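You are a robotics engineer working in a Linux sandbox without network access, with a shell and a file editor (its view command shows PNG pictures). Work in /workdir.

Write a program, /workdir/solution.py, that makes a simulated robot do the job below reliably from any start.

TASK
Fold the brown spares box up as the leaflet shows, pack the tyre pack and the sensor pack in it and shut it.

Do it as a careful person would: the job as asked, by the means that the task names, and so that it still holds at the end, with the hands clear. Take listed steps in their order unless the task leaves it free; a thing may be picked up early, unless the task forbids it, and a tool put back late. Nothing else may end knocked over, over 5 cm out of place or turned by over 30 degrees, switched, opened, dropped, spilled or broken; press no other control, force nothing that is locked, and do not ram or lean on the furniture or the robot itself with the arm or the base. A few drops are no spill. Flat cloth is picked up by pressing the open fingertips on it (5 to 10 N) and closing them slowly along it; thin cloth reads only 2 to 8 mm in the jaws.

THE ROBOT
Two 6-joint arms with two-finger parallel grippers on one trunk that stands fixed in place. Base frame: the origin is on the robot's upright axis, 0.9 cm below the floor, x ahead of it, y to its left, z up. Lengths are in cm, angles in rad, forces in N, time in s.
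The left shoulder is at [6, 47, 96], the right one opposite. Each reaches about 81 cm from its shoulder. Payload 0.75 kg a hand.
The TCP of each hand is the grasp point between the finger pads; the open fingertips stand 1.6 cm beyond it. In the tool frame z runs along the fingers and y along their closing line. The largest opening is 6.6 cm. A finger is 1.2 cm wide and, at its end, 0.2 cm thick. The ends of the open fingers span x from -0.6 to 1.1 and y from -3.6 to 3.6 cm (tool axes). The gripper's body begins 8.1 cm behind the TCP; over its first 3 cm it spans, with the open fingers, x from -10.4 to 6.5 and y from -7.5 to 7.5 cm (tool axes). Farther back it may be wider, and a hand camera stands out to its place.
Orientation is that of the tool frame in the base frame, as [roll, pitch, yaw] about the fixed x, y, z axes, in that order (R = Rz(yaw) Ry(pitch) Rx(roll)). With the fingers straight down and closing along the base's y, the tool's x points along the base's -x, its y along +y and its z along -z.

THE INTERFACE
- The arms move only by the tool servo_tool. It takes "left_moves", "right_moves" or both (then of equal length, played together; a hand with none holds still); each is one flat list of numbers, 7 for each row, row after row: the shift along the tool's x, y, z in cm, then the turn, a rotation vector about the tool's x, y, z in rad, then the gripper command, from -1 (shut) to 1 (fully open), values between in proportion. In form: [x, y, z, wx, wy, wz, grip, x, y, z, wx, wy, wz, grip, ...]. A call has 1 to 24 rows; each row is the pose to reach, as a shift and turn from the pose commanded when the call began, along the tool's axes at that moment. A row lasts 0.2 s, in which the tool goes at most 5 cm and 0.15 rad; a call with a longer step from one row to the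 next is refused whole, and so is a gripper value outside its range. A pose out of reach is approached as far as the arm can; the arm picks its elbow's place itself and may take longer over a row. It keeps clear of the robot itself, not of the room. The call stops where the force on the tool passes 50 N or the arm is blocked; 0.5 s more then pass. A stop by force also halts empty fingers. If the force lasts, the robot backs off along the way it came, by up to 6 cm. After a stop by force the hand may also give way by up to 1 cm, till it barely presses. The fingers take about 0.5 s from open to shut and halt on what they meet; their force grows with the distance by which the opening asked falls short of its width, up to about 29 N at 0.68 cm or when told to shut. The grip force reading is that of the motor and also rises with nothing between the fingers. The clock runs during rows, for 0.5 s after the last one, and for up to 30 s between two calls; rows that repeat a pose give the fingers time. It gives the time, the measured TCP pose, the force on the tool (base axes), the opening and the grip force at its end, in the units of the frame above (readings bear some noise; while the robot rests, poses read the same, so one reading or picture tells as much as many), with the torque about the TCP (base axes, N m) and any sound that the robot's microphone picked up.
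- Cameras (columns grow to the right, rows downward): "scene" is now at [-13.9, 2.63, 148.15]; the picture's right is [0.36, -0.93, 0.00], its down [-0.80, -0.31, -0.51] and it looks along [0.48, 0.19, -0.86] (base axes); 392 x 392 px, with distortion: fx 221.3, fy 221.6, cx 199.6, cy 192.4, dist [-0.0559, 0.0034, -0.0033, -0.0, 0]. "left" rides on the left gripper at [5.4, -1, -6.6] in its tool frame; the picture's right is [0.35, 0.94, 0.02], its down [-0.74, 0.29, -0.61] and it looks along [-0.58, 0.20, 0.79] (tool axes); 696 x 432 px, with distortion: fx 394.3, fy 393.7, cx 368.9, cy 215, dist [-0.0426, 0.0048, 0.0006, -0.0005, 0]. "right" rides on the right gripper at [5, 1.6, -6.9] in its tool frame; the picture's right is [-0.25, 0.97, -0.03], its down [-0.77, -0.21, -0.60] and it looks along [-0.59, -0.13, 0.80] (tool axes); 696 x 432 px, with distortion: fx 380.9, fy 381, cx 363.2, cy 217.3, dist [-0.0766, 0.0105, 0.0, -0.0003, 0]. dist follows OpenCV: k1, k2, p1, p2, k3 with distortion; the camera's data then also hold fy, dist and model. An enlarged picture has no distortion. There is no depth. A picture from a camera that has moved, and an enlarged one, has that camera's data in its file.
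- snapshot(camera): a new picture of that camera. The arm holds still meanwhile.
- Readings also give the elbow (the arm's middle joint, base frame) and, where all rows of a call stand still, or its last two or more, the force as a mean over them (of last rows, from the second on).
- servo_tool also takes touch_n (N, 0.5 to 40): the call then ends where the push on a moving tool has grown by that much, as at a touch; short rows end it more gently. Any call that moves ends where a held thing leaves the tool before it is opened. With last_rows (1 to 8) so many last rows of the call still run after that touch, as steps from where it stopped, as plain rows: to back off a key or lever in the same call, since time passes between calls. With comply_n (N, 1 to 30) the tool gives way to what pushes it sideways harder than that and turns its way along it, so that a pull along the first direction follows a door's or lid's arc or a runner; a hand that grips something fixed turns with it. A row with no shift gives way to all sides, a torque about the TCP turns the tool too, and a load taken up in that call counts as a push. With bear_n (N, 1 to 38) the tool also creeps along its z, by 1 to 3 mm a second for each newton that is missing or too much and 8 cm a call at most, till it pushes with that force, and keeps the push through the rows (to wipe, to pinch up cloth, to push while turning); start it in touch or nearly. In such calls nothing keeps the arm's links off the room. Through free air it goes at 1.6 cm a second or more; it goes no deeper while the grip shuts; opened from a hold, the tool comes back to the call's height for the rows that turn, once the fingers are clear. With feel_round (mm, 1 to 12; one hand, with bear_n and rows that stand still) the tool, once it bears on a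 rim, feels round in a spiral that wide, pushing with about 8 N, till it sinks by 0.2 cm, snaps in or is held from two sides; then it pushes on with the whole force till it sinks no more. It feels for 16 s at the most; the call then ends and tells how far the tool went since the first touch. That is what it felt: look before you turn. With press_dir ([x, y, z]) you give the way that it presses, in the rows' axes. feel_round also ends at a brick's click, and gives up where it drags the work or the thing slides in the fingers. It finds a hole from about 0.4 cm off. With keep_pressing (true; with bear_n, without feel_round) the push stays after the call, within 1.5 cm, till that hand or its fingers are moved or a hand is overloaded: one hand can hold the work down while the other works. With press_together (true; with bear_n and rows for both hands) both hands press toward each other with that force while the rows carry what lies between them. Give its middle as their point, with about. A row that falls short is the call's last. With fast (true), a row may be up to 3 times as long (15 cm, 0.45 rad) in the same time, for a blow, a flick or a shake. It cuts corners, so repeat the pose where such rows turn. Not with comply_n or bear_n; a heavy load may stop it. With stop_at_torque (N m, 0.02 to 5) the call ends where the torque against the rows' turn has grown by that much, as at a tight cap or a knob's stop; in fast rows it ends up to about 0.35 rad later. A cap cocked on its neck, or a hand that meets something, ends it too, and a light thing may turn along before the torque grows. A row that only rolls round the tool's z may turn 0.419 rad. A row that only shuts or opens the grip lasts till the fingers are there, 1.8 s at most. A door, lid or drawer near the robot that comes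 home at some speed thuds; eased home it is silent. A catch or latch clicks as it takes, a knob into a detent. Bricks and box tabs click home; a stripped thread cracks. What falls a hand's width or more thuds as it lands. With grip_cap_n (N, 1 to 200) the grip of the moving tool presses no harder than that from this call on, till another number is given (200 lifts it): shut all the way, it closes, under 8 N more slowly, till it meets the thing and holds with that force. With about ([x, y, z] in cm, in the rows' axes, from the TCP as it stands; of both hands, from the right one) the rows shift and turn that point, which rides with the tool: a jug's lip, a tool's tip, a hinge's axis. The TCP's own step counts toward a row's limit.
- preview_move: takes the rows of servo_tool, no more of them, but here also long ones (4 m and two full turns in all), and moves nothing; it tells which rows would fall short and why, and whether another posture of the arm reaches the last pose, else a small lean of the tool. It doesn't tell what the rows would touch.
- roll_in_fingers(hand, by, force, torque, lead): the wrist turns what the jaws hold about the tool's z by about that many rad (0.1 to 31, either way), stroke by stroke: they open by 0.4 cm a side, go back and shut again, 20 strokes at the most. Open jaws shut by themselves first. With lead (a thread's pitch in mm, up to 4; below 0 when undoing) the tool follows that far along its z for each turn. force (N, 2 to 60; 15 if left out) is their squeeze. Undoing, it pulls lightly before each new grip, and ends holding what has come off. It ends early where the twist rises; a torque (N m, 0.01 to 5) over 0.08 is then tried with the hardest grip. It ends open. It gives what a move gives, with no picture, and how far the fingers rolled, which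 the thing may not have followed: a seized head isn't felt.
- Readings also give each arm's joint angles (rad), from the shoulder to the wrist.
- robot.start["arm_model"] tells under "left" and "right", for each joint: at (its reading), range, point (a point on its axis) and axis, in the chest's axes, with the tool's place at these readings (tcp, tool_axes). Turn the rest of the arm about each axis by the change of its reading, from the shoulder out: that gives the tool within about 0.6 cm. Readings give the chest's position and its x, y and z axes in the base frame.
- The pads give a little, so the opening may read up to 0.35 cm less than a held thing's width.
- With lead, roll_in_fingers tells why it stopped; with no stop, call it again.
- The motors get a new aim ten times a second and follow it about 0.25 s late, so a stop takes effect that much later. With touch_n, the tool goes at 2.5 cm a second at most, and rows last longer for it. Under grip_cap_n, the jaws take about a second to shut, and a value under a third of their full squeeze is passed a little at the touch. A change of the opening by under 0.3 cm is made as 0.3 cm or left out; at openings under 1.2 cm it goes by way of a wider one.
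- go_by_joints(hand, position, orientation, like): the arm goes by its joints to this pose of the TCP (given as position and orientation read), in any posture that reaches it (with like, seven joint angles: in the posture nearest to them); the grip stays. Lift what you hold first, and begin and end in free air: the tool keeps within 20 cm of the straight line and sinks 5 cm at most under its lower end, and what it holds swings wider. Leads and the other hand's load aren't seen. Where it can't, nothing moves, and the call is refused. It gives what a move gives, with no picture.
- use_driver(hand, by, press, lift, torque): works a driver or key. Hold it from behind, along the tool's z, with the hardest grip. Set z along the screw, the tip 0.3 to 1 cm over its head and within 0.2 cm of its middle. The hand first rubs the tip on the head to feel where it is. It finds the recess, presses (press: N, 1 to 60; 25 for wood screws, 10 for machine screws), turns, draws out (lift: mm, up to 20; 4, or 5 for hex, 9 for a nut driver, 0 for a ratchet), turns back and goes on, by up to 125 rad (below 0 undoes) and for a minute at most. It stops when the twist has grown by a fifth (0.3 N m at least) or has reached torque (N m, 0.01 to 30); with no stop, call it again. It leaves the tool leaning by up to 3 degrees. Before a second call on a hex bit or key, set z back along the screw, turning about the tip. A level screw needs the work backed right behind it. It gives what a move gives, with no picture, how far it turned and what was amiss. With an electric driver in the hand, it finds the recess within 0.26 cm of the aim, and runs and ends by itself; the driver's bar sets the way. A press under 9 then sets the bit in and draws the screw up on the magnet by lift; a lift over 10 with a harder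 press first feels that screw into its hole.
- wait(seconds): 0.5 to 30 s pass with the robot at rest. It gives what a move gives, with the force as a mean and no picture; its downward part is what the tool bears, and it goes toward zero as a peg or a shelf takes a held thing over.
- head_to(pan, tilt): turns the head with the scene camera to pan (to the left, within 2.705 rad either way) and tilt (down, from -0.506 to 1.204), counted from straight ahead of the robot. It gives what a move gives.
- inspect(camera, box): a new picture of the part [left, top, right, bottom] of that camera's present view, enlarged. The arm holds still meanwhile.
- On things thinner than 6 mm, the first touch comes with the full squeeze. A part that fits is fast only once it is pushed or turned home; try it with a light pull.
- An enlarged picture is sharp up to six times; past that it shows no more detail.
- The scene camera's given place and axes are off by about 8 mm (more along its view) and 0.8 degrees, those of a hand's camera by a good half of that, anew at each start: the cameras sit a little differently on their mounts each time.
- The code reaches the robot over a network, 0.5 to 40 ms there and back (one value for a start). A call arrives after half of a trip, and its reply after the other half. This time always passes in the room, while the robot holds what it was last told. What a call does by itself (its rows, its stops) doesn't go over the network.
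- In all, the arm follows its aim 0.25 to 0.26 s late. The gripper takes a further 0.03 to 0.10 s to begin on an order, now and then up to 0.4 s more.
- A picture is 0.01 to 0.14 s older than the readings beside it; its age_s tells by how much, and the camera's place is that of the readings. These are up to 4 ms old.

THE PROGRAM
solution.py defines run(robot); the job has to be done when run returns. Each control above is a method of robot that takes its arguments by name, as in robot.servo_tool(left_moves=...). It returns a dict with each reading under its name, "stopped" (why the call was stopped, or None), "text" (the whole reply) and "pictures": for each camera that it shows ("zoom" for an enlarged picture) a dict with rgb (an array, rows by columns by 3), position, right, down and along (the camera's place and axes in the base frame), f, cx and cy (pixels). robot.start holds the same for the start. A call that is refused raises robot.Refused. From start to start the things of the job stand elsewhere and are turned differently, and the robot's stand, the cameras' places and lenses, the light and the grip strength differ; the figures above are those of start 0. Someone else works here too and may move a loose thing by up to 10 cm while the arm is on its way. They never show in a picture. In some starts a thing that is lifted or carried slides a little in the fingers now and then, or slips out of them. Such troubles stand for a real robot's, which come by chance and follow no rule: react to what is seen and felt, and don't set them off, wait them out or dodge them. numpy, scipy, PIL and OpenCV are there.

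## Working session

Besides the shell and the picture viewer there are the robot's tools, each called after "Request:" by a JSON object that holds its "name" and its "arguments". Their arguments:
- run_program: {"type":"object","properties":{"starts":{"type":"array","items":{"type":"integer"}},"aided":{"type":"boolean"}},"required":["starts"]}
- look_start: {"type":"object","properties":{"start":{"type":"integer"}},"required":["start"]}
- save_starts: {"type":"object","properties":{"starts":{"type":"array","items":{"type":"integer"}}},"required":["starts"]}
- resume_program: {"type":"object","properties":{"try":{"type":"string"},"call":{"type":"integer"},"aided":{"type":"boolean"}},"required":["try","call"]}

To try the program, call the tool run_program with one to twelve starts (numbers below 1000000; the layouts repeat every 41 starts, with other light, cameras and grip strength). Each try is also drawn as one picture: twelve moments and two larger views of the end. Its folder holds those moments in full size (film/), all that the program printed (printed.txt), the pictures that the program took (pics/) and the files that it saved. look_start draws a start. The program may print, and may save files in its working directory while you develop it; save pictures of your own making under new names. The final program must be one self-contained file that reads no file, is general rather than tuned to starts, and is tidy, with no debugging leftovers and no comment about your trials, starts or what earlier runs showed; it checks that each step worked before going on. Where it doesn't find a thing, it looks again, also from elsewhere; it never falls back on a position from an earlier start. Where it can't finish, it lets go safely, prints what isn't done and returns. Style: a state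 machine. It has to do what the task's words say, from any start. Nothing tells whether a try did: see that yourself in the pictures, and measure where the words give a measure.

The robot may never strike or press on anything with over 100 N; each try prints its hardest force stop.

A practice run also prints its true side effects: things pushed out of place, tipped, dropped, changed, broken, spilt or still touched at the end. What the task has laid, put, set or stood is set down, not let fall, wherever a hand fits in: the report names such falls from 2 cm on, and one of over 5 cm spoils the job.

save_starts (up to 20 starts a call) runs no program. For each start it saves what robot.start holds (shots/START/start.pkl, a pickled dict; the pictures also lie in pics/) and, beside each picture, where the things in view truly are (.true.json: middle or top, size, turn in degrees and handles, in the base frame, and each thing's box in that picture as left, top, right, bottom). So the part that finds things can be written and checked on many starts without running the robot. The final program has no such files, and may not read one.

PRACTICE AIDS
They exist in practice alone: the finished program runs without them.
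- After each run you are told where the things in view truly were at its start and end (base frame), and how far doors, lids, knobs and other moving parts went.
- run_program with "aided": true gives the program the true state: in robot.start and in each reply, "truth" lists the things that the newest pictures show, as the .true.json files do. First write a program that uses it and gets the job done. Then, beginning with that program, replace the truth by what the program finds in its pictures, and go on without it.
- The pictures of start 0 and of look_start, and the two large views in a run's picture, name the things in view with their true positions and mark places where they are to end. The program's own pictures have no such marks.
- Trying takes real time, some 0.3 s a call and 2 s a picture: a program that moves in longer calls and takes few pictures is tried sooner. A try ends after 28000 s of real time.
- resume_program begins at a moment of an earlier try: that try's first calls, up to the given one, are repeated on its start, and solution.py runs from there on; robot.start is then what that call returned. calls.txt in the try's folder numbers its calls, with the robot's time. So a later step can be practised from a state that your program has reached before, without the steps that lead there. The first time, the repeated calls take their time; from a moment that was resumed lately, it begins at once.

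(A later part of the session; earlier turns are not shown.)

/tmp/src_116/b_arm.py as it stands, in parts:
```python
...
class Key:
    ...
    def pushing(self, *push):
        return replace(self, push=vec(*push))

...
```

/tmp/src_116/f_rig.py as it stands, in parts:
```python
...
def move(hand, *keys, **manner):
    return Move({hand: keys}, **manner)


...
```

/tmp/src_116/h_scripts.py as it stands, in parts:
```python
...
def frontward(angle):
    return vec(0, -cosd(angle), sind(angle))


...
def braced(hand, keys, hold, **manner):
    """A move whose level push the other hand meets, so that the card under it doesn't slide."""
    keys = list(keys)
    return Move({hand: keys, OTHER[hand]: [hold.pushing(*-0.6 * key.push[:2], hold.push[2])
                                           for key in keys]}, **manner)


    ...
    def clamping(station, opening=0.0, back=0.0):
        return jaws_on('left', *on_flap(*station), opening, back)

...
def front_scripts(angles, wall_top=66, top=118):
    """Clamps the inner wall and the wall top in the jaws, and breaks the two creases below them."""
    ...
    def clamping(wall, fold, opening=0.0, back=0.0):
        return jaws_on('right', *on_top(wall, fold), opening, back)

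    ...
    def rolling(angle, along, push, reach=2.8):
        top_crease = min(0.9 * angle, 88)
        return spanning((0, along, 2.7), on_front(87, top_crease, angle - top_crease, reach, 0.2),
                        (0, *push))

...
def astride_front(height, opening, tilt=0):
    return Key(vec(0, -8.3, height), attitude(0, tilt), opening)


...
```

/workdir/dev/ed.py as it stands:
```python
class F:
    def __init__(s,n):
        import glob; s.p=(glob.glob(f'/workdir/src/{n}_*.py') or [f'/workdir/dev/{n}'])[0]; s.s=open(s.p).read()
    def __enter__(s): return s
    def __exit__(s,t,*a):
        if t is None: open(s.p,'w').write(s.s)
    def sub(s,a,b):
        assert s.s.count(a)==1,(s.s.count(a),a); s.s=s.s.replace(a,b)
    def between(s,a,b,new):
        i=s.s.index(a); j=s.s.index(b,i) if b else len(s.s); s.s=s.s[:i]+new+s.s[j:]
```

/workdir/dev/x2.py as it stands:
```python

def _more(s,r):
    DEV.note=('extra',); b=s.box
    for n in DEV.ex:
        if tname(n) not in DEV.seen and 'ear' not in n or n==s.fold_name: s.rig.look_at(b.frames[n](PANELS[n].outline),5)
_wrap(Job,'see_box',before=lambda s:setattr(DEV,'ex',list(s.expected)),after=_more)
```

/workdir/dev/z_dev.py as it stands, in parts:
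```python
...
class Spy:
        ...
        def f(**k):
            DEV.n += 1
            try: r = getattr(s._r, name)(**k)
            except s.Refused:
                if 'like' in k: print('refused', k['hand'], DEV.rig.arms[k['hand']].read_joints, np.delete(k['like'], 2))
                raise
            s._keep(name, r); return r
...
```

Request:
{"name": "run_program", "arguments": {"starts": [54,64], "aided": true}}

```text
start 54: the program ran to its end; ended at 779 s after 486 calls; force stops 0; side effects: none; picture: runs/118_start54/film.png
truly, at the start (base frame, cm): brown spares box middle [32.4, 9.2, 73.2], turned -16.0 degrees; tyre pack middle [50.4, -21.5, 74.0], turned -26.0 degrees; brown spares box inside top [32.5, 9.4, 73.3], turned -16.0 degrees; sensor pack middle [30.5, -18.0, 73.9], turned 65.0 degrees; brown spares box back wall middle [35.5, 20.1, 73.2], turned to -0.0 degrees (shut 90.0, open 0.0); brown spares box left side middle [21.5, 12.3, 73.2], turned to -0.0 degrees (shut 90.0, open 0.0); brown spares box left back ear middle [24.6, 23.1, 73.2], turned to 0.0 degrees (shut 90.0, open 0.0); brown spares box right side middle [43.3, 6.1, 73.2], turned to -0.0 degrees (shut 90.0, open 0.0); brown spares box inner wall middle [27.7, -7.4, 73.2], turned to -0.0 degrees (shut 90.0, open 0.0); brown spares box right front ear middle [40.2, -4.7, 73.2], turned to -0.0 degrees (shut 90.0, open 0.0); brown spares box right back ear middle [46.3, 17.0, 73.2], turned to 0.0 degrees (shut 90.0, open 0.0); brown spares box wall top middle [28.5, -4.6, 73.2], turned to -0.0 degrees (shut 90.0, open 0.0); brown spares box front wall middle [29.3, -1.7, 73.2], turned to -0.0 degrees (shut 90.0, open 0.0); brown spares box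 lid middle [38.4, 30.5, 73.2], turned to 0.0 degrees (shut 90.0, open 0.0); brown spares box left lid wing middle [28.6, 33.6, 73.2], turned to 0.0 degrees (shut 90.0, open 0.0); brown spares box right lid wing middle [48.4, 28.0, 73.2], turned to 0.0 degrees (shut 90.0, open 0.0)
truly, at the end (base frame, cm): brown spares box middle [43.2, -10.9, 73.2], turned 7.0 degrees; tyre pack middle [53.2, -39.5, 74.0], turned 9.0 degrees; brown spares box inside top [43.1, -10.7, 73.3], turned 7.0 degrees; sensor pack middle [30.4, -36.4, 73.9], turned 24.0 degrees; brown spares box lid flap middle [39.6, 19.7, 80.9], turned to 1.2 degrees (shut 90.0, open 0.0); brown spares box left front ear middle [38.4, -19.9, 75.9], turned to 89.6 degrees (shut 90.0, open 0.0); brown spares box wall top middle [44.1, -19.2, 78.5], turned to 80.0 degrees (shut 90.0, open 0.0); brown spares box front wall middle [44.2, -19.5, 75.8], turned to 89.6 degrees (shut 90.0, open 0.0); brown spares box inner wall middle [44.1, -18.8, 76.0], turned to 99.1 degrees (shut 90.0, open 0.0); brown spares box right front ear middle [49.9, -18.5, 75.9], turned to 89.6 degrees (shut 90.0, open 0.0); brown spares box left side middle [34.5, -11.9, 75.8], turned to 88.8 degrees (shut 90.0, open 0.0)
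truly, parts that move: brown spares box back wall turns from 90 (shut) to 0 (open) degrees: -0 at the start, -1.2 to 4.4 on the way, -0 at the end; brown spares box left side turns from 90 (shut) to 0 (open) degrees: -0 at the start, -0 to 146 on the way, 88.8 at the end; brown spares box left back ear turns from 90 (shut) to 0 (open) degrees: 0 at the start, -27.3 to 154.5 on the way, 90.1 at the end; brown spares box right side turns from 90 (shut) to 0 (open) degrees: -0 at the start, -0 to 142.2 on the way, 88.8 at the end; brown spares box inner wall turns from 90 (shut) to 0 (open) degrees: -0 at the start, -0 to 112.7 on the way, 99.1 at the end; brown spares box right front ear turns from 90 (shut) to 0 (open) degrees: -0 at the start, -16.8 to 139.7 on the way, 89.6 at the end; brown spares box right back ear turns from 90 (shut) to 0 (open) degrees: 0 at the start, -16.8 to 154.4 on the way, 91.9 at the end; brown spares box wall top turns from 90 (shut) to 0 (open) degrees: -0 at the start, -0 to 102.7 on the way, 80 at the end

start 64: the program ran to its end; ended at 821 s after 536 calls; force stops 0; side effects: none; picture: runs/118_start64/film.png
truly, at the start (base frame, cm): brown spares box middle [43.7, 10.7, 75.1], turned 45.0 degrees; tyre pack middle [37.9, -15.8, 75.9], turned 151.0 degrees; brown spares box inside top [43.5, 10.8, 75.2], turned 45.0 degrees; sensor pack middle [53.5, -17.1, 75.8], turned 113.0 degrees; brown spares box back wall middle [35.7, 18.7, 75.1], turned to -0.0 degrees (shut 90.0, open 0.0); brown spares box left back ear middle [27.7, 10.7, 75.1], turned to 0.0 degrees (shut 90.0, open 0.0); brown spares box lid middle [28.1, 26.4, 75.1], turned to 0.0 degrees (shut 90.0, open 0.0); brown spares box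 left lid wing middle [20.6, 19.5, 75.1], turned to 0.0 degrees (shut 90.0, open 0.0); brown spares box left side middle [35.6, 2.7, 75.1], turned to 0.0 degrees (shut 90.0, open 0.0); brown spares box right back ear middle [43.8, 26.6, 75.1], turned to 0.0 degrees (shut 90.0, open 0.0); brown spares box right lid wing middle [35.2, 33.9, 75.1], turned to 0.0 degrees (shut 90.0, open 0.0); brown spares box right side middle [51.7, 18.6, 75.1], turned to -0.0 degrees (shut 90.0, open 0.0); brown spares box lid flap middle [20.9, 33.8, 75.1], turned to 0.0 degrees (shut 90.0, open 0.0); brown spares box front wall middle [51.6, 2.6, 75.1], turned to -0.0 degrees (shut 90.0, open 0.0); brown spares box left front ear middle [43.5, -5.3, 75.1], turned to -0.0 degrees (shut 90.0, open 0.0); brown spares box wall top middle [53.7, 0.5, 75.1], turned to -0.0 degrees (shut 90.0, open 0.0)
truly, at the end (base frame, cm): brown spares box middle [42.6, -12.2, 75.1], turned 5.0 degrees; tyre pack middle [39.8, -41.5, 75.9], turned -167.0 degrees; brown spares box inside top [42.5, -12.0, 75.2], turned 5.0 degrees; sensor pack middle [54.2, -38.9, 75.8], turned 18.0 degrees; brown spares box wall top middle [43.7, -24.1, 79.6], turned to 46.2 degrees (shut 90.0, open 0.0); brown spares box lid flap middle [39.7, 18.4, 82.6], turned to 16.2 degrees (shut 90.0, open 0.0); brown spares box inner wall middle [43.4, -21.5, 80.6], turned to 67.3 degrees (shut 90.0, open 0.0); brown spares box left front ear middle [37.5, -21.3, 77.9], turned to 85.7 degrees (shut 90.0, open 0.0); brown spares box front wall middle [43.5, -22.5, 77.2], turned to 51.4 degrees (shut 90.0, open 0.0); brown spares box left side middle [33.8, -13.0, 77.7], turned to 87.4 degrees (shut 90.0, open 0.0)
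truly, parts that move: brown spares box back wall turns from 90 (shut) to 0 (open) degrees: -0 at the start, -1.7 to 9.7 on the way, -0 at the end; brown spares box left back ear turns from 90 (shut) to 0 (open) degrees: 0 at the start, -26.9 to 155.7 on the way, 89.9 at the end; brown spares box lid turns from 90 (shut) to 0 (open) degrees: 0 at the start, 0 to 60.7 on the way, 22.1 at the end; brown spares box left lid wing turns from 90 (shut) to 0 (open) degrees: 0 at the start, 0 to 11.3 on the way, 1.1 at the end; brown spares box left side turns from 90 (shut) to 0 (open) degrees: 0 at the start, -0.1 to 145.9 on the way, 87.4 at the end; brown spares box right back ear turns from 90 (shut) to 0 (open) degrees: 0 at the start, -13.1 to 153 on the way, 91.1 at the end; brown spares box right lid wing turns from 90 (shut) to 0 (open) degrees: 0 at the start, 0 to 37.3 on the way, 18.4 at the end; brown spares box right side turns from 90 (shut) to 0 (open) degrees: -0 at the start, -0 to 140.9 on the way, 84.6 at the end
```

```bash
cd /workdir && dev/o 2 0 >/dev/null; for s in 54 64; do grep -A50 '> front$' runs/118_start$s/out.txt | cut -c1-150; done
```

```text
#407 FW=17(21) LID=22 at 43.0 -11.4 7 > front
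#414     nS=80 nB=91 nF=86 FW=21 fW=18 LID=24 r d[-0.2  0.2  0. ] F[ 6  0 -6]
#416     FW=32 WT=6 BW=3 r d[ 0.  -0.2  0. ] F[ 3 -1 -1]
#418     FW=20 WT=101 IW=5 BW=-0 r d[0.1 0.2 0.8] F[-11  -8  11]
#420     r d[0.1 0.2 0.8] F[-10  -7  12]
#428 FW=26(30) WT=65(59) > roll
#435     nS=80 fS=78 fB=92 nF=86 FW=30 WT=59 fW=18 r d[-0.   0.1  0.1] F[-8 -1  4]
#437     r d[-0.1  0.4  0.1] F[-10   0   5]
#439     fF=85 FW=74 r d[0.2 0.  0.4] F[-10  -5   6]
#441     nF=96 fF=98 FW=88 r d[-0.2  0.8  0.4] F[11 -1 -8]
#443     fS=80 nF=104 fF=105 FW=92 IW=3 r d[-0.1  0.4  0.3] F[-5 -6 -2]
#445     nS=82 r d[-0.1  0.3  0.2] F[-2 -5 -5]
#447     nS=84 fS=84 nF=106 fF=107 WT=67 IW=13 r d[-0.   0.2  0.8] F[-4 -7  7]
#449     nF=91 fF=91 FW=87 WT=58 IW=2 r d[-0.1  0.1  0. ] F[-8 -4  4]
#451     nF=96 fF=97 FW=91 WT=62 r d[-0.1  0.3  0.2] F[ 4 -2 -6]
#453     nS=86 fS=86 WT=72 IW=9 r d[-0.   0.2  0.1] F[-1 -6 -3]
#455     nF=98 WT=78 IW=12 r d[-0.   0.   0.4] F[-6 -7  2]
#457     nS=88 fS=88 WT=77 IW=30 r d[0.  0.  0.6] F[-11  -8   7]
#459     nS=90 fS=90 nF=93 fF=93 WT=95 IW=34 r d[0.2 0.2 0.3] F[-7 -6  6]
#461     nF=90 fF=90 WT=98 IW=51 r d[0.1 0.4 0.1] F[-6 -5  6]
#463     FW=89 WT=92 IW=70 r d[0.2 0.2 0.3] F[-7 -4  1]
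#465     WT=88 IW=74 r d[0.1 0.3 0.5] F[ 9  6 -6]
#467     WT=76 IW=92 r d[0.1 0.5 0.6] F[12  8 -2]
#469     WT=69 IW=108 r d[0.2 0.2 0.7] F[9 6 0]
#471     nS=88 fS=88 IW=113 r d[0.2 0.1 0.6] F[9 6 0]
#473     IW=107 r d[-0.6  0.1 -0.9] F[8 6 7]
#475     r d[-0.  -0.   0.6] F[ 1  1 -6]
#477     WT=72 r d[-0.1  0.1  0.7] F[-8 -4  3]
#478   MSG ['heard: click, click']
#479     WT=80 IW=100 r d[-0.8 -0.1 -1. ] F[4 6 7]
#486 nS=87 fS=89 fF=81(90) FW=89 WT=80 IW=98 > near wing
#486 sim 777 real 852 cpu 64
#449 FW=17 > front
#456     nS=81 fS=79 nF=85 FW=21 nW=1 fW=18 FL=16 r d[-0.1  0.  -0. ] F[ 9 -1 -8]
#458     FW=31 WT=6 IW=2 BW=3 moved[-0.1  0.1 -0.3] r d[ 0.  -0.1  0.1] F[ 8 -1 -2]
#460     FW=20 WT=78 IW=28 BW=-0 moved[-0.1  0.1  0. ] r d[0.1 0.2 0.9] F[-12  -8  14]
#462     IW=31 r d[0.  0.1 0.8] F[-9 -7 12]
#470 FW=25(29) WT=63(46) IW=0(12) > roll
#477     nS=81 fS=78 nF=85 FW=29 WT=46 IW=12 nW=1 fW=18 FL=16 r d[-0.1  0.1  0. ] F[-9 -1  5]
#479     r d[-0.1  0.4  0.2] F[-9 -2  5]
#481     fF=84 FW=70 r d[ 0.3 -0.   0.3] F[-9 -5  6]
#483     nF=91 fF=94 FW=86 r d[-0.2  0.9  0.4] F[10 -2 -6]
#485     fS=79 nF=99 fF=102 FW=92 WT=48 IW=16 r d[-0.2  0.6  0.2] F[-2 -5 -4]
#487     r d[-0.1  0.5  0.2] F[ 0 -3 -5]
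#489     fS=81 IW=36 r d[-0.1  0.4  0.9] F[-7 -7  4]
#491     nF=89 fF=89 FW=85 WT=46 IW=16 r d[-0.1  0.3  0. ] F[-8 -2  3]
#493     nS=82 nF=96 fF=96 FW=90 WT=51 IW=18 r d[-0.2  0.5  0.1] F[-3 -4 -5]
#495     nF=99 fF=98 WT=52 IW=27 r d[-0.1  0.3  0.4] F[-4 -5 -1]
#497     IW=39 r d[-0.1  0.1  0.6] F[-8 -8  7]
#499     fS=83 nF=96 fF=96 WT=45 IW=59 r d[-0.   0.2  0.9] F[-14  -9  13]
#501     nS=85 fS=85 nF=93 fF=93 WT=48 IW=83 r d[0.2 0.5 0.5] F[-8 -7  9]
#503     nF=89 fF=89 WT=52 IW=98 r d[0.1 0.6 0.4] F[-5 -2  0]
#505     FW=88 WT=54 IW=95 r d[0.2 0.6 0.4] F[1 1 0]
#507     nS=87 fS=87 WT=57 IW=103 r d[0.1 0.6 0.5] F[11 10 -7]
#509     WT=60 IW=110 r d[0.1 0.6 0.6] F[11  9 -8]
#511     FW=90 WT=62 IW=117 r d[0.2 0.2 0.7] F[ 9  6 -5]
#513     WT=61 IW=119 r d[0.1 0.2 0.5] F[10  6 -5]
#515     WT=67 IW=113 r d[-0.7 -0.1 -1. ] F[4 4 7]
#517     WT=65 IW=108 r d[-0.3  0.2  0.4] F[-2  1 -8]
#519     IW=113 r d[-0.3  0.2  0.6] F[-4 -1  3]
#521     WT=70 IW=110 r d[-0.8 -0.  -1.1] F[4 5 5]
#523     WT=67 IW=107 r d[-0.3  0.1  0.4] F[-2  1 -9]
#525     IW=112 r d[-0.3  0.2  0.6] F[-4  0  0]
#527     WT=70 IW=108 r d[-0.9  0.1 -1.1] F[1 3 6]
#529     WT=67 r d[-0.3  0.2  0.4] F[-2  1 -8]
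#536 nS=86 fS=85 FW=51 WT=103(46) IW=2(67) > roll
#536 sim 819 real 883 cpu 71
```

```bash
cd /workdir && cat src/i_plan.py | sed -n 1,175p; grep -n -A22 "^HAND_HULL" src/*.py | cut -d- -f3- | head -40; grep -n -A12 "^def attitude" src/*.py | cut -d- -f3-; grep -n "^WALL_TOP\|^WALL_HEIGHT\|^INNER_WALL\|^CARD\|^HALF_BASE\|^SLOT\|^SLIT" src/*.py
```

```text
# ---------------------------------------------------------------- where to work

COMFORT = 2.5
SHIFT_COST = 6.0
IMPOSSIBLE = 100.0
PACK_ROOM = 12.0
EASY_REACH = 56.0
CALIBRATED_RANGE = 12.0


@dataclass(frozen=True)
class Fold:
    """A stage of the folding: its scripts, the angles it leaves, and a point the card swings out to."""
    scripts: object
    leaves: dict
    swing: tuple = (0, 0, 0)


def folds_in_order():
    folds = {'lid': Fold(lid_scripts, {'lid': 33})}
    for side in ('far', 'near'):
        folds[f'{side} side lift'] = Fold(partial(side_lift_scripts, side),
                                          {f'{side} side': 30, f'{side} wing': 14, 'lid': 27},
                                          (16 * ACROSS[side], 26, 0))
    for side in ('far', 'near'):
        folds[f'{side} side'] = Fold(partial(side_scripts, side),
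                                     {f'{side} side': 87, f'{side} back ear': -5, f'{side} front ear': -5})
    for end, side in itertools.product(('back', 'front'), ACROSS):
        folds[f'{side} {end} ear'] = Fold(partial(ear_scripts, side, end), {f'{side} {end} ear': 88})
    folds['front wall lift'] = Fold(front_lift_scripts, {'front wall': 20, 'lid': 27})
    folds['front'] = Fold(front_scripts, {'front wall': 20, 'wall top': 62})
    folds['roll'] = Fold(roll_scripts, {'front wall': 90, 'wall top': 81, 'inner wall': 99})
    folds['lock'] = Fold(lock_scripts, {'wall top': 81, 'inner wall': 99})
    for side in ACROSS:
        folds[f'{side} wing lift'] = Fold(partial(wing_lift_scripts, side), {f'{side} wing': 27})
    for side in ACROSS:
        folds[f'{side} wing'] = Fold(partial(wing_scripts, side), {f'{side} wing': 94, 'lid': 8})
    folds['back wall lift'] = Fold(back_lift_scripts, {'back wall': 28, 'lid': 28})
    folds['flap'] = Fold(flap_scripts, {'back wall': 17, 'lid': 29, 'flap': 54})
    folds['back wall'] = Fold(back_wall_scripts, {'back wall': 47, 'lid': 35})
    folds['shut'] = Fold(shut_scripts, {'back wall': 90, 'lid': 90, 'flap': 88})
    return folds


FOLDS = folds_in_order()


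def script_margin(script, room, places):
    """How many cm a script has to spare with its frame at each of the places."""
    origins, turns = stacked(places)
    margin = np.full(len(places), np.inf)
    for hand in SIDE:
        keys = {tuple(np.round(np.r_[key.p / (0.7, 2, 2), 6 * key.R[:, 2]])): key
                for key in keys_of(script, hand)}
        if keys:
            tips, R = stacked(keys.values())
            margin = np.minimum(margin, room.hand_margin(
                hand, origins[:, None] + tips @ np.swapaxes(turns, 1, 2), turns[:, None] @ R))
    return margin


def short_of(needed, distance):
    return np.maximum(needed - distance, 0)


def unease(margin):
    return np.clip(COMFORT - margin, 0, 20) ** 2 + IMPOSSIBLE * (margin < 0)


def script_costs(scripts, room, places):
    return np.array([unease(script_margin(script, room, places)) + 0.25 * rank
                     for rank, script in enumerate(scripts)])


def best_script(scripts, room, place=BASE):
    """The script that suits the place best, in the base frame, or None if none can be done."""
    scripts = list(scripts)
    costs = script_costs(scripts, room, [place])[:, 0]
    return placed(scripts[costs.argmin()], place) if costs.min() < IMPOSSIBLE else None


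def sparing(box, scripts):
    """Those scripts in which the grippers' bodies keep off the box."""
    card, faces = box.rims()[0][::2], ConvexHull(HAND_HULL).equations
    return (script for script in scripts
            if all((((card - key.p) @ key.R) @ faces[:, :3].T + faces[:, 3]).max(1).min() > 0
                   for hand in SIDE for key in keys_of(script, hand)))


def table_used(box, script):
    """Points in the box frame where the card or the hands come low enough to meet a pack."""
    hands = [key.p + np.r_[HAND_HULL, np.outer((0.5, -0.5), key.opening * EY)] @ key.R.T
             for hand in SIDE for key in keys_of(script, hand)]
    points = np.concatenate([box.rims()[0], *hands])
    return points[points[:, 2] < PACK_HEIGHT + 1]


class Planner:
    """Chooses places for the box where the arms reach and the leaflet and the platform are clear."""

    def __init__(self, room):
        self.room = room
        self.places = [Frame.level(x, y, room.height, yaw) for x, y, yaw in itertools.product(
            np.arange(30, 47, 1.25), np.arange(-16, 13, 2), np.arange(-24, 25, 6))]
        self.shapes, self.areas, self.scripts, box = {}, {}, {}, Box(BASE)
        for name, fold in FOLDS.items():
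            self.scripts[name] = list(fold.scripts(box.angles))
            self.areas[name] = hull_of(table_used(box, self.scripts[name][0]))
            before, box = box, box.folded(fold.leaves)
            self.shapes[name] = np.r_[[fold.swing], before.rims()[0], box.rims()[0]][::8]
        self.costs = {name: self.cost(name, self.places) for name in FOLDS}

    def cost(self, name, places):
        origins, turns = stacked(places)

        def placed(points):
            return origins[:, None] + points @ np.swapaxes(turns, 1, 2)

        resting = placed(np.array(list(itertools.product((-8, 8), (-14, 28), (0,)))))
        fits = np.minimum(self.room.off_leaflet(placed(self.shapes[name])).min(1) - 1,
                          depth_inside(self.room.table, resting).min(1) + 3)
        front = placed(self.shapes[name][:, 1].min() * EY)[:, 0]
        crowding = 0.1 * np.maximum(PACK_ROOM - depth_inside(self.room.table, front), 0)
        return script_costs(self.scripts[name], self.room, places).min(0) + unease(fits) + crowding

    def place_for(self, names, box, shifts_in_a_row):
        """Where the box should lie for the first of these folds, with few shifts for all of them."""
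        total = np.zeros(len(self.places) + 1)
        for name in reversed(names):
            total = (np.r_[self.costs[name], self.cost(name, [box.place])]
                     + np.minimum(total, total.min() + SHIFT_COST))
        distances = vec(*map(box.place.distance, self.places))
        total[:-1] += SHIFT_COST + shifts_in_a_row ** 2 / 2 + 0.03 * distances
        if box.is_flat():
            total[-1] += 0.5 * short_of(distances[total[:-1].argmin()], CALIBRATED_RANGE - 4)
        for index in np.argsort(total):
            if index == len(self.places) or self.can_slide(box, self.places[index]):
                return (self.places + [box.place])[index]

    def can_slide(self, box, goal):
        shape = box.place.local(box.rims()[0][::4])
        gaps = [self.room.off_leaflet(place(shape)).min() for place in way_between(box.place, goal, 8)]
        return min(gaps) >= min(gaps[0], 2) - 0.1

    def area_for(self, names, places):
        """The outline on the table that these folds need free, with the box at all of these places."""
        outline = np.pad(np.concatenate([self.areas[name] for name in names]), ((0, 0), (0, 1)))
        return hull_of(np.concatenate([place(outline) for place in places]))


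def reach_to(hand, points):
    return norm((points - shoulder(hand))[..., :2])


@dataclass
class Clearing:
    """Chooses spots for a pack: off the areas that the work needs now and later, and in easy reach."""
    room: Room
    box: Box
    pack: Pack
    others: list
    area: np.ndarray
    later_area: np.ndarray

    def hindrance(self, spots):
        half = self.pack.size[0] / 2
        return (3 * short_of(2.5 + half, -depth_inside(self.area, spots))
                + 0.6 * short_of(3 + half, -depth_inside(self.later_area, spots)))

    def way_costs(self, spots):
        """What going straight to each spot costs, and how near to the box each way passes."""
        room, start = self.room, self.pack.place.p
        ways = start + np.multiply.outer(np.linspace(0.1, 1, 10), spots - start)
        off_box = -depth_inside(hull_of(self.box.rims()[0]), ways)
        cost = (0.1 * norm(spots - start) + 5 * short_of(5, depth_inside(room.table, spots))
10.4, 2.2, -9.7], [-10.4, -2.2, -9.7], [-11, 0, -14],
                      *itertools.product((-2, 2), (-7.5, 7.5), (-9.7,)),
                      *itertools.product((-3, 3), (-3.5, 3.5), (-21.6,))])


def shoulder(hand):
    return vec(6, 47 * SIDE[hand], 96)


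def links(hand, joints):
    """The tool's frame, and a point on and the direction of each joint's axis."""
    roll = -SIDE[hand] * EZ
    spans = (0 * EZ, UPPER_ARM, FOREARM * EZ, 0 * EZ, 0 * EZ, HAND * EZ)
    p, R, points, axes = shoulder(hand), np.eye(3), [], []
    for axis, angle, span in zip((roll, EY, EY, roll, EY, roll), joints, spans):
        points.append(p)
        axes.append(R @ axis)
        R = R @ about(axis, angle)
        p = p + R @ span
    return Frame(p, R), np.array(points), np.array(axes)


def solve_arm(hand, tips, R):
src/b_arm.py:89:def attitude(heading, tilt, bank=0):
    """Fingers down with their tips leading toward `heading` by `tilt`, and to its left by `bank`.

    The jaws close across the heading.
    """
    return turn(EZ, heading) @ turn(EX, bank) @ turn(EY, 180 - tilt)


def tip_drop(R):
    """How far the lowest corner of a leaning fingertip lies under its middle."""
    return 0.45 * abs(R[2, 0]) + 0.2 * abs(R[2, 1])


src/c_box.py:3:CARD = 0.3
src/c_box.py:4:HALF_BASE = 8.65
src/c_box.py:7:WALL_HEIGHT = 5.3
src/c_box.py:8:WALL_TOP = 0.68
src/c_box.py:9:INNER_WALL = 5.02
src/c_box.py:16:SLOT, SLIT = vec(4.74, -7.94, CARD), vec(8.8, 11.3, CARD)
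```

```bash
cd /workdir && sed -n 1,22p src/b_arm.py; sed -n 100,200p src/b_arm.py; grep -A22 "def hand_margin" src/e_room.py; cat dev/sim.py | head -20
```

```text
# ---------------------------------------------------------------- the arms

SIDE = {'left': 1, 'right': -1}
OTHER = {'left': 'right', 'right': 'left'}
JOINT_LOW = vec(-3.054, -1.815, 0.035, -3.054, -1.832, -3.054)
JOINT_HIGH = vec(3.054, 1.221, 3.106, 3.054, 2.199, 3.054)
UPPER_ARM, FOREARM, HAND = vec(6, 0, 30), 30.0, 20.0
FINGERTIP = vec(0.15, 0, 1.6)

# How far each soft joint gives: per N m of weight, per N m of push, and to its own friction.
JOINT_SAG = np.radians([0, 0.172, 0.11, 1.5, 0.85, 0])
JOINT_GIVE = np.radians([0.85, 0.25, 0.27, 1.5, 0.85, 2.5])
JOINT_LAG = np.radians([0.29, 0.62, 0.45, 0.1, 0.1, 0.33])
JOINT_REVERSAL_TORQUE = vec(0.15, 0.5, 0.35, 0.05, 0.05, 0.05)

# Outer corners of the gripper's body and the wrist, in tool axes from the fingertips.
HAND_HULL = np.array([[6.5, 0, -8.3], [-10.4, 2.2, -9.7], [-10.4, -2.2, -9.7], [-11, 0, -14],
                      *itertools.product((-2, 2), (-7.5, 7.5), (-9.7,)),
                      *itertools.product((-3, 3), (-3.5, 3.5), (-21.6,))])


def shoulder(hand):


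@dataclass(frozen=True)
class Key:
    """A key pose: the point between the fingertips, the tool's axes, its opening and its push."""
    p: np.ndarray
    R: np.ndarray
    opening: float = 0.0
    push: np.ndarray = field(default_factory=lambda: np.zeros(3))

    def placed(self, frame):
        return Key(frame(self.p), frame.R @ self.R, self.opening, frame.R @ self.push)

    def pushing(self, *push):
        return replace(self, push=vec(*push))

    def opened(self, opening):
        return Key(self.p, self.R, opening)

    def raised_to(self, height):
        return Key(vec(*self.p[:2], height), self.R, self.opening)

    def toward(self, other, part):
        return Key(self.p + part * (other.p - self.p),
                   self.R @ rotation(part * rotvec(self.R.T @ other.R)),
                   self.opening + part * (other.opening - self.opening),
                   self.push + part * (other.push - self.push))


def stacked(keys):
    return np.array([key.p for key in keys]), np.array([key.R for key in keys])


class Arm:
    """One arm's calibration, and the commands that bring its true fingertips to a key pose."""

    def __init__(self, hand):
        self.hand = hand
        self.zero_errors = np.zeros(6)
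        self.camera_error = np.zeros(6)
        self.read_joints = self.aimed_joints = self.commanded = self.key = None
        self.friction_side = np.zeros(6)
        self.flipped = False

    def tool(self):
        return links(self.hand, self.read_joints + self.zero_errors)[0]

    def choose_wrist(self, keys):
        plain, flipped = posture_margins(self.hand, *stacked(keys))
        self.flipped = plain < min(flipped, 2.5)

    def joints_for(self, key):
        joints, spare = solve_arm(self.hand, key.p, key.R)
        joints = (with_wrist_flipped(joints) if self.flipped else joints) - self.zero_errors
        if spare <= 0 or (joints < JOINT_LOW).any() or (joints > JOINT_HIGH).any():
            raise Trouble(f'the {self.hand} hand cannot reach {key.p.round(1)}')
        return joints

    def command_for(self, key, push_change=np.zeros(3)):
        """The tool pose to ask for, so that weight, friction and push leave the tips at `key`."""
        joints = self.joints_for(key)
        tool, points, axes = links(self.hand, joints)
        levers = np.cross(axes, tool(FINGERTIP) - points) / 100
        drive = ((joints - self.aimed_joints) / np.radians(0.08)
                 + levers @ push_change / JOINT_REVERSAL_TORQUE)
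        self.friction_side = np.clip(self.friction_side + drive, -1, 1)
        self.aimed_joints = joints
        return links(self.hand, joints - JOINT_SAG * weight_torques(tool, points, axes)
                     + JOINT_LAG * self.friction_side + JOINT_GIVE * (levers @ key.push))[0]


    def hand_margin(self, hand, tips, R):
        """How many cm a run of fingertip poses has to spare, in the arm's reach and in the room."""
        hull = tips[..., None, :] + HAND_HULL @ np.swapaxes(R, -1, -2)
        platform = np.maximum(hull[..., 0] - PLATFORM_EDGE, hull[..., 2] - PLATFORM_TOP - 2) - 0.3
        clear = np.minimum(np.minimum(platform, self.off_leaflet(hull) - 1).min(-1),
                           self.off_leaflet(tips) - 2)
        return np.minimum(posture_margins(hand, tips, R).max(0), clear.min(-1))


def find_leaflet(picture, height):
    def outline_at(place):
        slope = vec(sind(LEAFLET_LEAN), 0, cosd(LEAFLET_LEAN))
        edge = [(aside * EY, -slope) for aside in np.arange(-20, 20.1, 0.5)]
        edge += [(s * LEAFLET_HALF_WIDTH * EY + up * slope, s * EY)
                 for s in (-1, 1) for up in np.arange(1, 18, 0.5)]
        points, out = zip(*edge)
        return place(points), np.array(out) @ place.R.T

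    blue = picture.rgb[..., 2].copy()
    table = picture.read(blue, picture.project(level_grid((28, 60), (-30, 55), height, 2)))
    paleness = 0.3 * np.log(np.maximum(blue, np.percentile(table, 30)))
    place = Frame.level(62, 15, height, 0)
    for reach, swing in ((28, 40), (12, 6), (3, 4)):
# plans a whole job offline, with ideal folds and pushes
import sys; sys.path.insert(0,'/workdir/dev')
from lay import *
import L
def sim(i,jit=0):
    room,box,P=layout(i); rs=np.random.RandomState(i+100*jit)
    if jit:
        D=Frame.level(*box.place.p,0); D=D@Frame.level(rs.uniform(-2,2),rs.uniform(-4,4),0,rs.uniform(-4,4))@D.inverse()
        room=Room(room.height,D(np.c_[room.table,0*room.table[:,0]])[:,:2],D@room.leaflet); box=box.at(D@box.place); P={n:replace(p,place=D@p.place@Frame.level(0,0,0,rs.uniform(0,180))) for n,p in P.items()}
    j=Job.__new__(Job); j.packs=dict(P); j.tries=Counter(); j.locked=False; j.shifts_in_a_row=0; moved=False; j.box=box; j.planner=Planner(room); j.calibrated_at=box.place
    j.creasing={'side': Creasing(82, 87, 150, 12), 'front ear': Creasing(76, 85, 146, 6),'back ear': Creasing(87, 92, 153, 10), 'wing': Creasing(87, 93, 156, 8),'flap': Creasing(48, 57, 110, 0.5)}
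    played=[]; j.rig=types.SimpleNamespace(room=room,play=lambda s,c=None:played.append(s)); pl=Plan(room,i); pl.box(box,(235,215,180)); pl.packs(P,0); o=[]; t0=time.time()
    for k in range(70):
        st=j.decide(); nm=st and st.__name__
        if not st: break
        if jit and not moved and nm in ('clear','pack'):
            moved=True; p=j.packs[j.pack_name]
            for _ in range(20):
                q=replace(p,place=Frame(p.place.p+turn(EZ,rs.uniform(0,360))@EX*rs.uniform(4,10),p.place.R))
                if depth_inside(room.table,q.corners()).min()>0 and depth_inside(hull_of(j.box.rims()[0]),q.corners()).max()<0 and min(reach_to(h,q.place.p) for h in SIDE)<70 and all(norm(o.place.p-q.place.p)>8 for o in j.packs.values() if o is not p): j.packs[j.pack_name]=q; o.append('M(%.0f,%.0f)'%tuple(q.place.p[:2])); break
```

```bash
cd /workdir && dev/f 118_start64 3 420 "460,509,515"; ls runs/118_start64/film
```

```text
3
00_0s.png
01_30s.png
02_65s.png
03_113s.png
04_155s.png
05_207s.png
06_279s.png
07_371s.png
08_476s.png
09_605s.png
10_709s.png
11_821s.png
```

View /tmp/a.png

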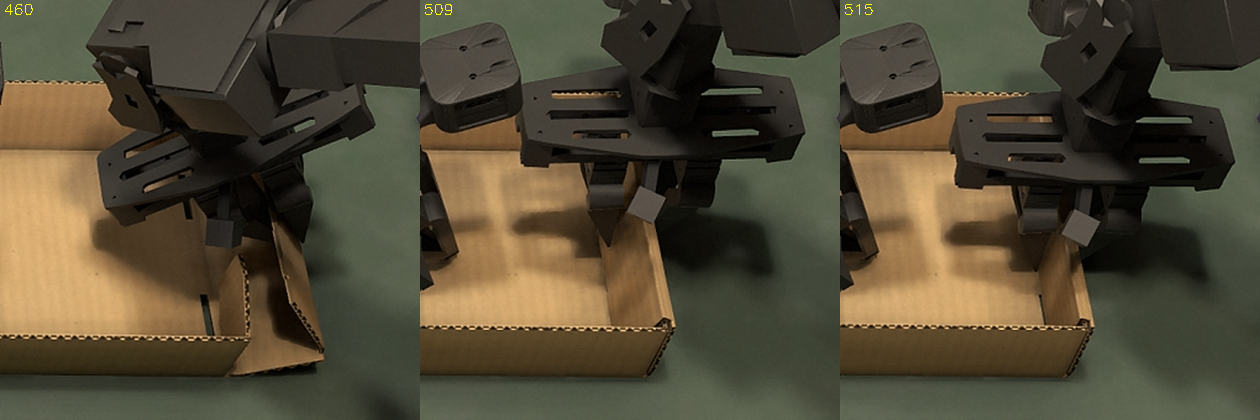

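```bash
cd /workdir && python3 - <<'E'
import sys; sys.path.insert(0,'dev')
from ed import F
with F('h') as f:
    f.sub("""rolling(50, -9.05, (4, 0)),
            rolling(75, -9.1, (3, -0.5)), rolling(90, -9.1, (3, -1.5)),
""","""rolling(50, -9.05, (4, 0)),
            rolling(50, -9.1, (3, 0), 0.6), *[rolling(100, -9.1, (2, -11), 0.6)] * 2,
            rolling(80, -9.1, (3, -1), 0.6), rolling(90, -9.1, (3, -1.5)),
""")
    f.sub("pinch, loose, steps = astride_front(1.3, 0), astride_front(1.5, 1.8), []","pinch, loose, steps = astride_front(2, 0), astride_front(2, 1.8), []")
E
dev/rs 118_start64 470 "DEV.film=('front','roll','lock'); DEV.only='right'; DEV.view=[[-12,-17,0],[12,2,9]]; DEV.until=lambda s: 'wing' in s.fold_name or s.tries['roll']>0" x2.py
```

```text
/workdir/runs/118_start64
```

Request:
{"name": "resume_program", "arguments": {"try": "118_start64", "call": 470, "aided": true}}

```text
start 64: the program ran to its end; ended at 838 s after 78 calls; force stops 0; side effects: none; picture: runs/119_start64/film.png
truly, at the start (base frame, cm): brown spares box middle [43.7, 10.7, 75.1], turned 45.0 degrees; tyre pack middle [37.9, -15.8, 75.9], turned 151.0 degrees; brown spares box inside top [43.5, 10.8, 75.2], turned 45.0 degrees; sensor pack middle [53.5, -17.1, 75.8], turned 113.0 degrees; brown spares box back wall middle [35.7, 18.7, 75.1], turned to -0.0 degrees (shut 90.0, open 0.0); brown spares box left back ear middle [27.7, 10.7, 75.1], turned to 0.0 degrees (shut 90.0, open 0.0); brown spares box lid middle [28.1, 26.4, 75.1], turned to 0.0 degrees (shut 90.0, open 0.0); brown spares box left lid wing middle [20.6, 19.5, 75.1], turned to 0.0 degrees (shut 90.0, open 0.0); brown spares box left side middle [35.6, 2.7, 75.1],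 turned to 0.0 degrees (shut 90.0, open 0.0); brown spares box right back ear middle [43.8, 26.6, 75.1], turned to 0.0 degrees (shut 90.0, open 0.0); brown spares box right lid wing middle [35.2, 33.9, 75.1], turned to 0.0 degrees (shut 90.0, open 0.0); brown spares box right side middle [51.7, 18.6, 75.1], turned to -0.0 degrees (shut 90.0, open 0.0); brown spares box lid flap middle [20.9, 33.8, 75.1], turned to 0.0 degrees (shut 90.0, open 0.0); brown spares box front wall middle [51.6, 2.6, 75.1], turned to -0.0 degrees (shut 90.0, open 0.0); brown spares box left front ear middle [43.5, -5.3, 75.1], turned to -0.0 degrees (shut 90.0, open 0.0); brown spares box wall top middle [53.7, 0.5, 75.1], turned to -0.0 degrees (shut 90.0, open 0.0)
truly, at the end (base frame, cm): brown spares box middle [42.5, -12.2, 75.1], turned 5.0 degrees; tyre pack middle [39.8, -41.5, 75.9], turned -167.0 degrees; brown spares box inside top [42.5, -12.0, 75.2], turned 5.0 degrees; sensor pack middle [54.2, -38.9, 75.8], turned 18.0 degrees; brown spares box wall top middle [43.6, -24.1, 79.6], turned to 46.4 degrees (shut 90.0, open 0.0); brown spares box lid flap middle [39.8, 18.5, 82.6], turned to 16.2 degrees (shut 90.0, open 0.0); brown spares box inner wall middle [43.4, -21.5, 80.6], turned to 66.5 degrees (shut 90.0, open 0.0); brown spares box left front ear middle [37.5, -21.2, 77.9], turned to 85.7 degrees (shut 90.0, open 0.0); brown spares box front wall middle [43.5, -22.5, 77.2], turned to 51.5 degrees (shut 90.0, open 0.0); brown spares box right front ear middle [49.3, -20.3, 78.0], turned to 82.8 degrees (shut 90.0, open 0.0); brown spares box left side middle [33.8, -13.0, 77.7], turned to 87.4 degrees (shut 90.0, open 0.0)
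truly, parts that move: brown spares box back wall turns from 90 (shut) to 0 (open) degrees: -0 at the start, -1.7 to 9.7 on the way, -0 at the end; brown spares box left back ear turns from 90 (shut) to 0 (open) degrees: 0 at the start, -26.9 to 155.7 on the way, 90.4 at the end; brown spares box lid turns from 90 (shut) to 0 (open) degrees: 0 at the start, 0 to 60.7 on the way, 22.1 at the end; brown spares box left lid wing turns from 90 (shut) to 0 (open) degrees: 0 at the start, 0 to 11.3 on the way, 1.1 at the end; brown spares box left side turns from 90 (shut) to 0 (open) degrees: 0 at the start, -0.1 to 145.9 on the way, 87.4 at the end; brown spares box right back ear turns from 90 (shut) to 0 (open) degrees: 0 at the start, -13.1 to 153 on the way, 91.1 at the end; brown spares box right lid wing turns from 90 (shut) to 0 (open) degrees: 0 at the start, 0 to 37.3 on the way, 18.4 at the end; brown spares box right side turns from 90 (shut) to 0 (open) degrees: -0 at the start, -0 to 140.9 on the way, 84.3 at the end
```

```bash
cd /workdir && dev/o
```

```text
== 119_start64
#474 nS=78 fS=80 nB=90 fB=92 nF=88 fF=82 FW=26 WT=63(46) IW=0(12) nW=-8(1) fW=16 FL=0(16) LID=23 at 42.5 -11.9 6 > roll
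#481     nS=81 fS=78 nF=85 FW=29 WT=46 IW=12 nW=1 fW=18 FL=16 r d[-0.1  0.1  0.1] F[-8 -1  4]
#483     r d[0.  0.4 0.2] F[-9 -1  5]
#485     fF=84 FW=69 r d[ 0.2 -0.   0.3] F[-8 -6  5]
#487     nF=91 fF=94 FW=86 r d[-0.2  0.8  0.4] F[ 9 -1 -6]
#489     fS=80 nF=99 fF=102 FW=92 WT=48 IW=17 r d[-0.2  0.6  0.2] F[-1 -4 -5]
#491     r d[-0.2  0.6  0.1] F[-3 -4 -5]
#493     fS=81 IW=38 r d[-0.1  0.5  0.8] F[-8 -6  6]
#495     nF=89 fF=89 FW=86 WT=46 IW=16 r d[-0.2  0.3 -0.1] F[-11  -2   4]
#497     WT=43 r d[-0.2  0.4  0.5] F[-12  -3  13]
#499     nS=82 nF=94 fF=94 FW=88 WT=56 IW=19 r d[-0.   0.2  0.3] F[ 6 -2  8]
#501     r d[-0.   0.2  0.3] F[ 6 -1  8]
#503     nF=92 fF=92 WT=54 r d[-0.1  0.4  0.2] F[-8 -1  4]
#505     fS=84 nF=98 fF=98 FW=91 WT=59 IW=23 r d[-0.1  0.4  0.1] F[-2 -4 -4]
#507     IW=34 r d[-0.   0.2  0.6] F[-6 -6  3]
#509     nS=84 nF=96 fF=96 WT=50 IW=58 r d[0.  0.1 0.7] F[-12  -8  10]
#511     fS=85 nF=93 fF=93 IW=81 r d[0.2 0.5 0.4] F[-6 -4  7]
#513     nS=86 nF=89 fF=89 FW=88 WT=57 IW=93 r d[0.2 0.5 0.5] F[-4 -2  0]
#515     IW=92 r d[0.2 0.6 0.5] F[-7 -4  0]
#517     fS=87 WT=60 IW=99 r d[0.2 0.6 0.7] F[12  9 -8]
#519     WT=63 IW=107 r d[0.2 0.5 0.8] F[-4 -3 -1]
#521     r d[0.2 0.5 0.8] F[2 4 0]
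#523     nS=88 FW=90 WT=65 IW=115 r d[0.2 0.2 0.8] F[9 5 0]
#525     moved[-0.2  0.2 -0.5] r d[0.2 0.2 0. ] F[ 14  10 -10]
#527     WT=68 IW=112 r d[-0.5 -0.  -1.1] F[5 6 6]
#529     WT=64 IW=101 r d[0.1 0.5 0.6] F[-1  2 -7]
#531     WT=67 IW=112 r d[0.2 0.3 0.6] F[ 0  1 -1]
#533     WT=71 IW=109 r d[-0.7 -0.  -1.1] F[5 5 6]
#535     r d[0.4 0.2 0.8] F[-1  0 -6]
#537     r d[0.3 0.3 0.8] F[ 1  2 -2]
#539     WT=70 r d[-0.6  0.1 -1. ] F[5 5 7]
#541     r d[0.4 0.2 0.9] F[-1  0 -6]
#548 nS=85 fS=85 FW=50 WT=104(46) IW=2(66) > roll
#548 sim 835 real 121 cpu 13
```

```bash
cd /workdir && python3 - <<'E'
import sys; sys.path.insert(0,'dev')
from ed import F
with F('h') as f:
    f.sub("""            rolling(50, -9.1, (3, 0), 0.6), *[rolling(100, -9.1, (2, -11), 0.6)] * 2,
            rolling(80, -9.1, (3, -1), 0.6), rolling(90""","""            rolling(75, -9.1, (3, -0.5)), rolling(90""")
    f.sub("def front_scripts(angles, wall_top=66, top=118):","def front_scripts(angles, wall_top=66, top=118, force=12, depth=0.2):")
    f.sub("WALL_HEIGHT) + 0.2 * frontward(wall + fold), wall + fold","WALL_HEIGHT) + depth * frontward(wall + fold), wall + fold")
    f.sub("""               move('right', *(clamping(*station) for station in stations), dwell=4),
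""","""               braced('right', (clamping(wall, fold).pushing(*-np.interp(fold, (40, 80), (0, force)) * frontward(wall))
                                for wall, fold in stations), hold, dwell=4),
""")
E
dev/rs 118_start64 449 "DEV.film=('front',); DEV.rows=5; DEV.only='right'; DEV.view=[[-12,-17,0],[12,2,9]]; DEV.until=lambda s: 'roll' in s.fold_name or s.tries['front']>0" x2.py
```

```text
/workdir/runs/118_start64
```

Request:
{"name": "resume_program", "arguments": {"try": "118_start64", "call": 449, "aided": true}}

```text
start 64: the program ran to its end; ended at 774 s after 44 calls; force stops 0; side effects: none; picture: runs/120_start64/film.png
truly, at the start (base frame, cm): brown spares box middle [43.7, 10.7, 75.1], turned 45.0 degrees; tyre pack middle [37.9, -15.8, 75.9], turned 151.0 degrees; brown spares box inside top [43.5, 10.8, 75.2], turned 45.0 degrees; sensor pack middle [53.5, -17.1, 75.8], turned 113.0 degrees; brown spares box back wall middle [35.7, 18.7, 75.1], turned to -0.0 degrees (shut 90.0, open 0.0); brown spares box left back ear middle [27.7, 10.7, 75.1], turned to 0.0 degrees (shut 90.0, open 0.0); brown spares box lid middle [28.1, 26.4, 75.1], turned to 0.0 degrees (shut 90.0, open 0.0); brown spares box left lid wing middle [20.6, 19.5, 75.1], turned to 0.0 degrees (shut 90.0, open 0.0); brown spares box left side middle [35.6, 2.7, 75.1], turned to 0.0 degrees (shut 90.0, open 0.0); brown spares box right back ear middle [43.8, 26.6, 75.1], turned to 0.0 degrees (shut 90.0, open 0.0); brown spares box right lid wing middle [35.2, 33.9, 75.1], turned to 0.0 degrees (shut 90.0, open 0.0); brown spares box right side middle [51.7, 18.6, 75.1], turned to -0.0 degrees (shut 90.0, open 0.0); brown spares box lid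 flap middle [20.9, 33.8, 75.1], turned to 0.0 degrees (shut 90.0, open 0.0); brown spares box front wall middle [51.6, 2.6, 75.1], turned to -0.0 degrees (shut 90.0, open 0.0); brown spares box left front ear middle [43.5, -5.3, 75.1], turned to -0.0 degrees (shut 90.0, open 0.0); brown spares box wall top middle [53.7, 0.5, 75.1], turned to -0.0 degrees (shut 90.0, open 0.0)
truly, at the end (base frame, cm): brown spares box middle [42.6, -12.3, 75.1], turned 5.0 degrees; tyre pack middle [39.8, -41.5, 75.9], turned -167.0 degrees; brown spares box inside top [42.6, -12.1, 75.2], turned 5.0 degrees; sensor pack middle [54.2, -38.9, 75.8], turned 18.0 degrees; brown spares box inner wall middle [43.8, -25.7, 81.1], turned to 3.3 degrees (shut 90.0, open 0.0); brown spares box wall top middle [43.8, -25.5, 78.1], turned to 53.0 degrees (shut 90.0, open 0.0); brown spares box lid flap middle [39.8, 18.4, 82.5], turned to 16.2 degrees (shut 90.0, open 0.0); brown spares box left front ear middle [37.2, -21.4, 78.2], turned to 84.9 degrees (shut 90.0, open 0.0); brown spares box front wall middle [43.6, -23.2, 76.4], turned to 30.5 degrees (shut 90.0, open 0.0); brown spares box right front ear middle [49.7, -20.4, 78.3], turned to 81.6 degrees (shut 90.0, open 0.0); brown spares box left side middle [33.5, -13.1, 77.7], turned to 80.6 degrees (shut 90.0, open 0.0)
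truly, parts that move: brown spares box back wall turns from 90 (shut) to 0 (open) degrees: -0 at the start, -1.7 to 9.7 on the way, -0 at the end; brown spares box left back ear turns from 90 (shut) to 0 (open) degrees: 0 at the start, -26.9 to 155.7 on the way, 91.3 at the end; brown spares box lid turns from 90 (shut) to 0 (open) degrees: 0 at the start, 0 to 60.7 on the way, 21.8 at the end; brown spares box left lid wing turns from 90 (shut) to 0 (open) degrees: 0 at the start, 0 to 11.3 on the way, 1.1 at the end; brown spares box left side turns from 90 (shut) to 0 (open) degrees: 0 at the start, -0.1 to 145.9 on the way, 80.6 at the end; brown spares box right back ear turns from 90 (shut) to 0 (open) degrees: 0 at the start, -13.1 to 153 on the way, 91.1 at the end; brown spares box right lid wing turns from 90 (shut) to 0 (open) degrees: 0 at the start, 0 to 37.3 on the way, 18.4 at the end; brown spares box right side turns from 90 (shut) to 0 (open) degrees: -0 at the start, -0 to 140.9 on the way, 77.6 at the end
```

```bash
cd /workdir && dev/o
```

```text
== 120_start64
#453 nS=79 fS=80 nB=91 fB=92 nF=88 fF=82 FW=17 nW=-8(1) fW=16 FL=0(16) LID=23 at 42.4 -11.9 6 > front
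#461     nS=81 fS=79 nF=85 FW=21 nW=1 fW=18 FL=16 r d[ 0.1 -7.6  3.3] F[-10   1   5]
#463     r d[-0.1 -2.4  0.6] F[ 9 -2 -7]
#465     r d[-0.1  0.  -0. ] F[10 -1 -7]
#467     FW=30 WT=7 BW=3 moved[-0.   0.1 -0.4] r d[-0.  -0.1  0.1] F[11 -1 -1]
#469     r d[-0.  -0.1  0.1] F[10 -2  0]
#471     FW=44 WT=11 l d[-0.2 -0.1 -0.1] F[ 1 -2 22] r d[-0.   1.6  3.2] F[-1 -1 -5]
#473     FW=57 WT=19 IW=2 BW=1 moved[-0.   0.1 -0.1] l d[-0.2 -0.1 -0.1] F[ 0 -2 21] r d[0.1 2.5 3.8] F[-9 -3  2]
#475     FW=67 WT=30 l d[-0.2 -0.1 -0.1] F[ 2 -3 22] r d[0.  3.3 4.1] F[-7 -5  2]
#477     FW=57 WT=55 l d[-0.2 -0.1 -0.1] F[ 1  4 13] r d[0.  2.4 3.4] F[ -8 -11  15]
#479     FW=22 WT=88 IW=15 l d[-0.3 -0.1 -0.1] F[-2 12 12] r d[0.1 0.3 1.1] F[-14 -22  19]
#482     FW=25 WT=78 IW=4 r d[ 0.  -0.8 -9.6] F[10  6 -4]
#484     FW=30 WT=53 r d[ 0.  -0.6 -9. ] F[ 9  5 -5]
#493 FW=27 WT=61(53) > roll
#493 sim 772 real 71 cpu 12
```

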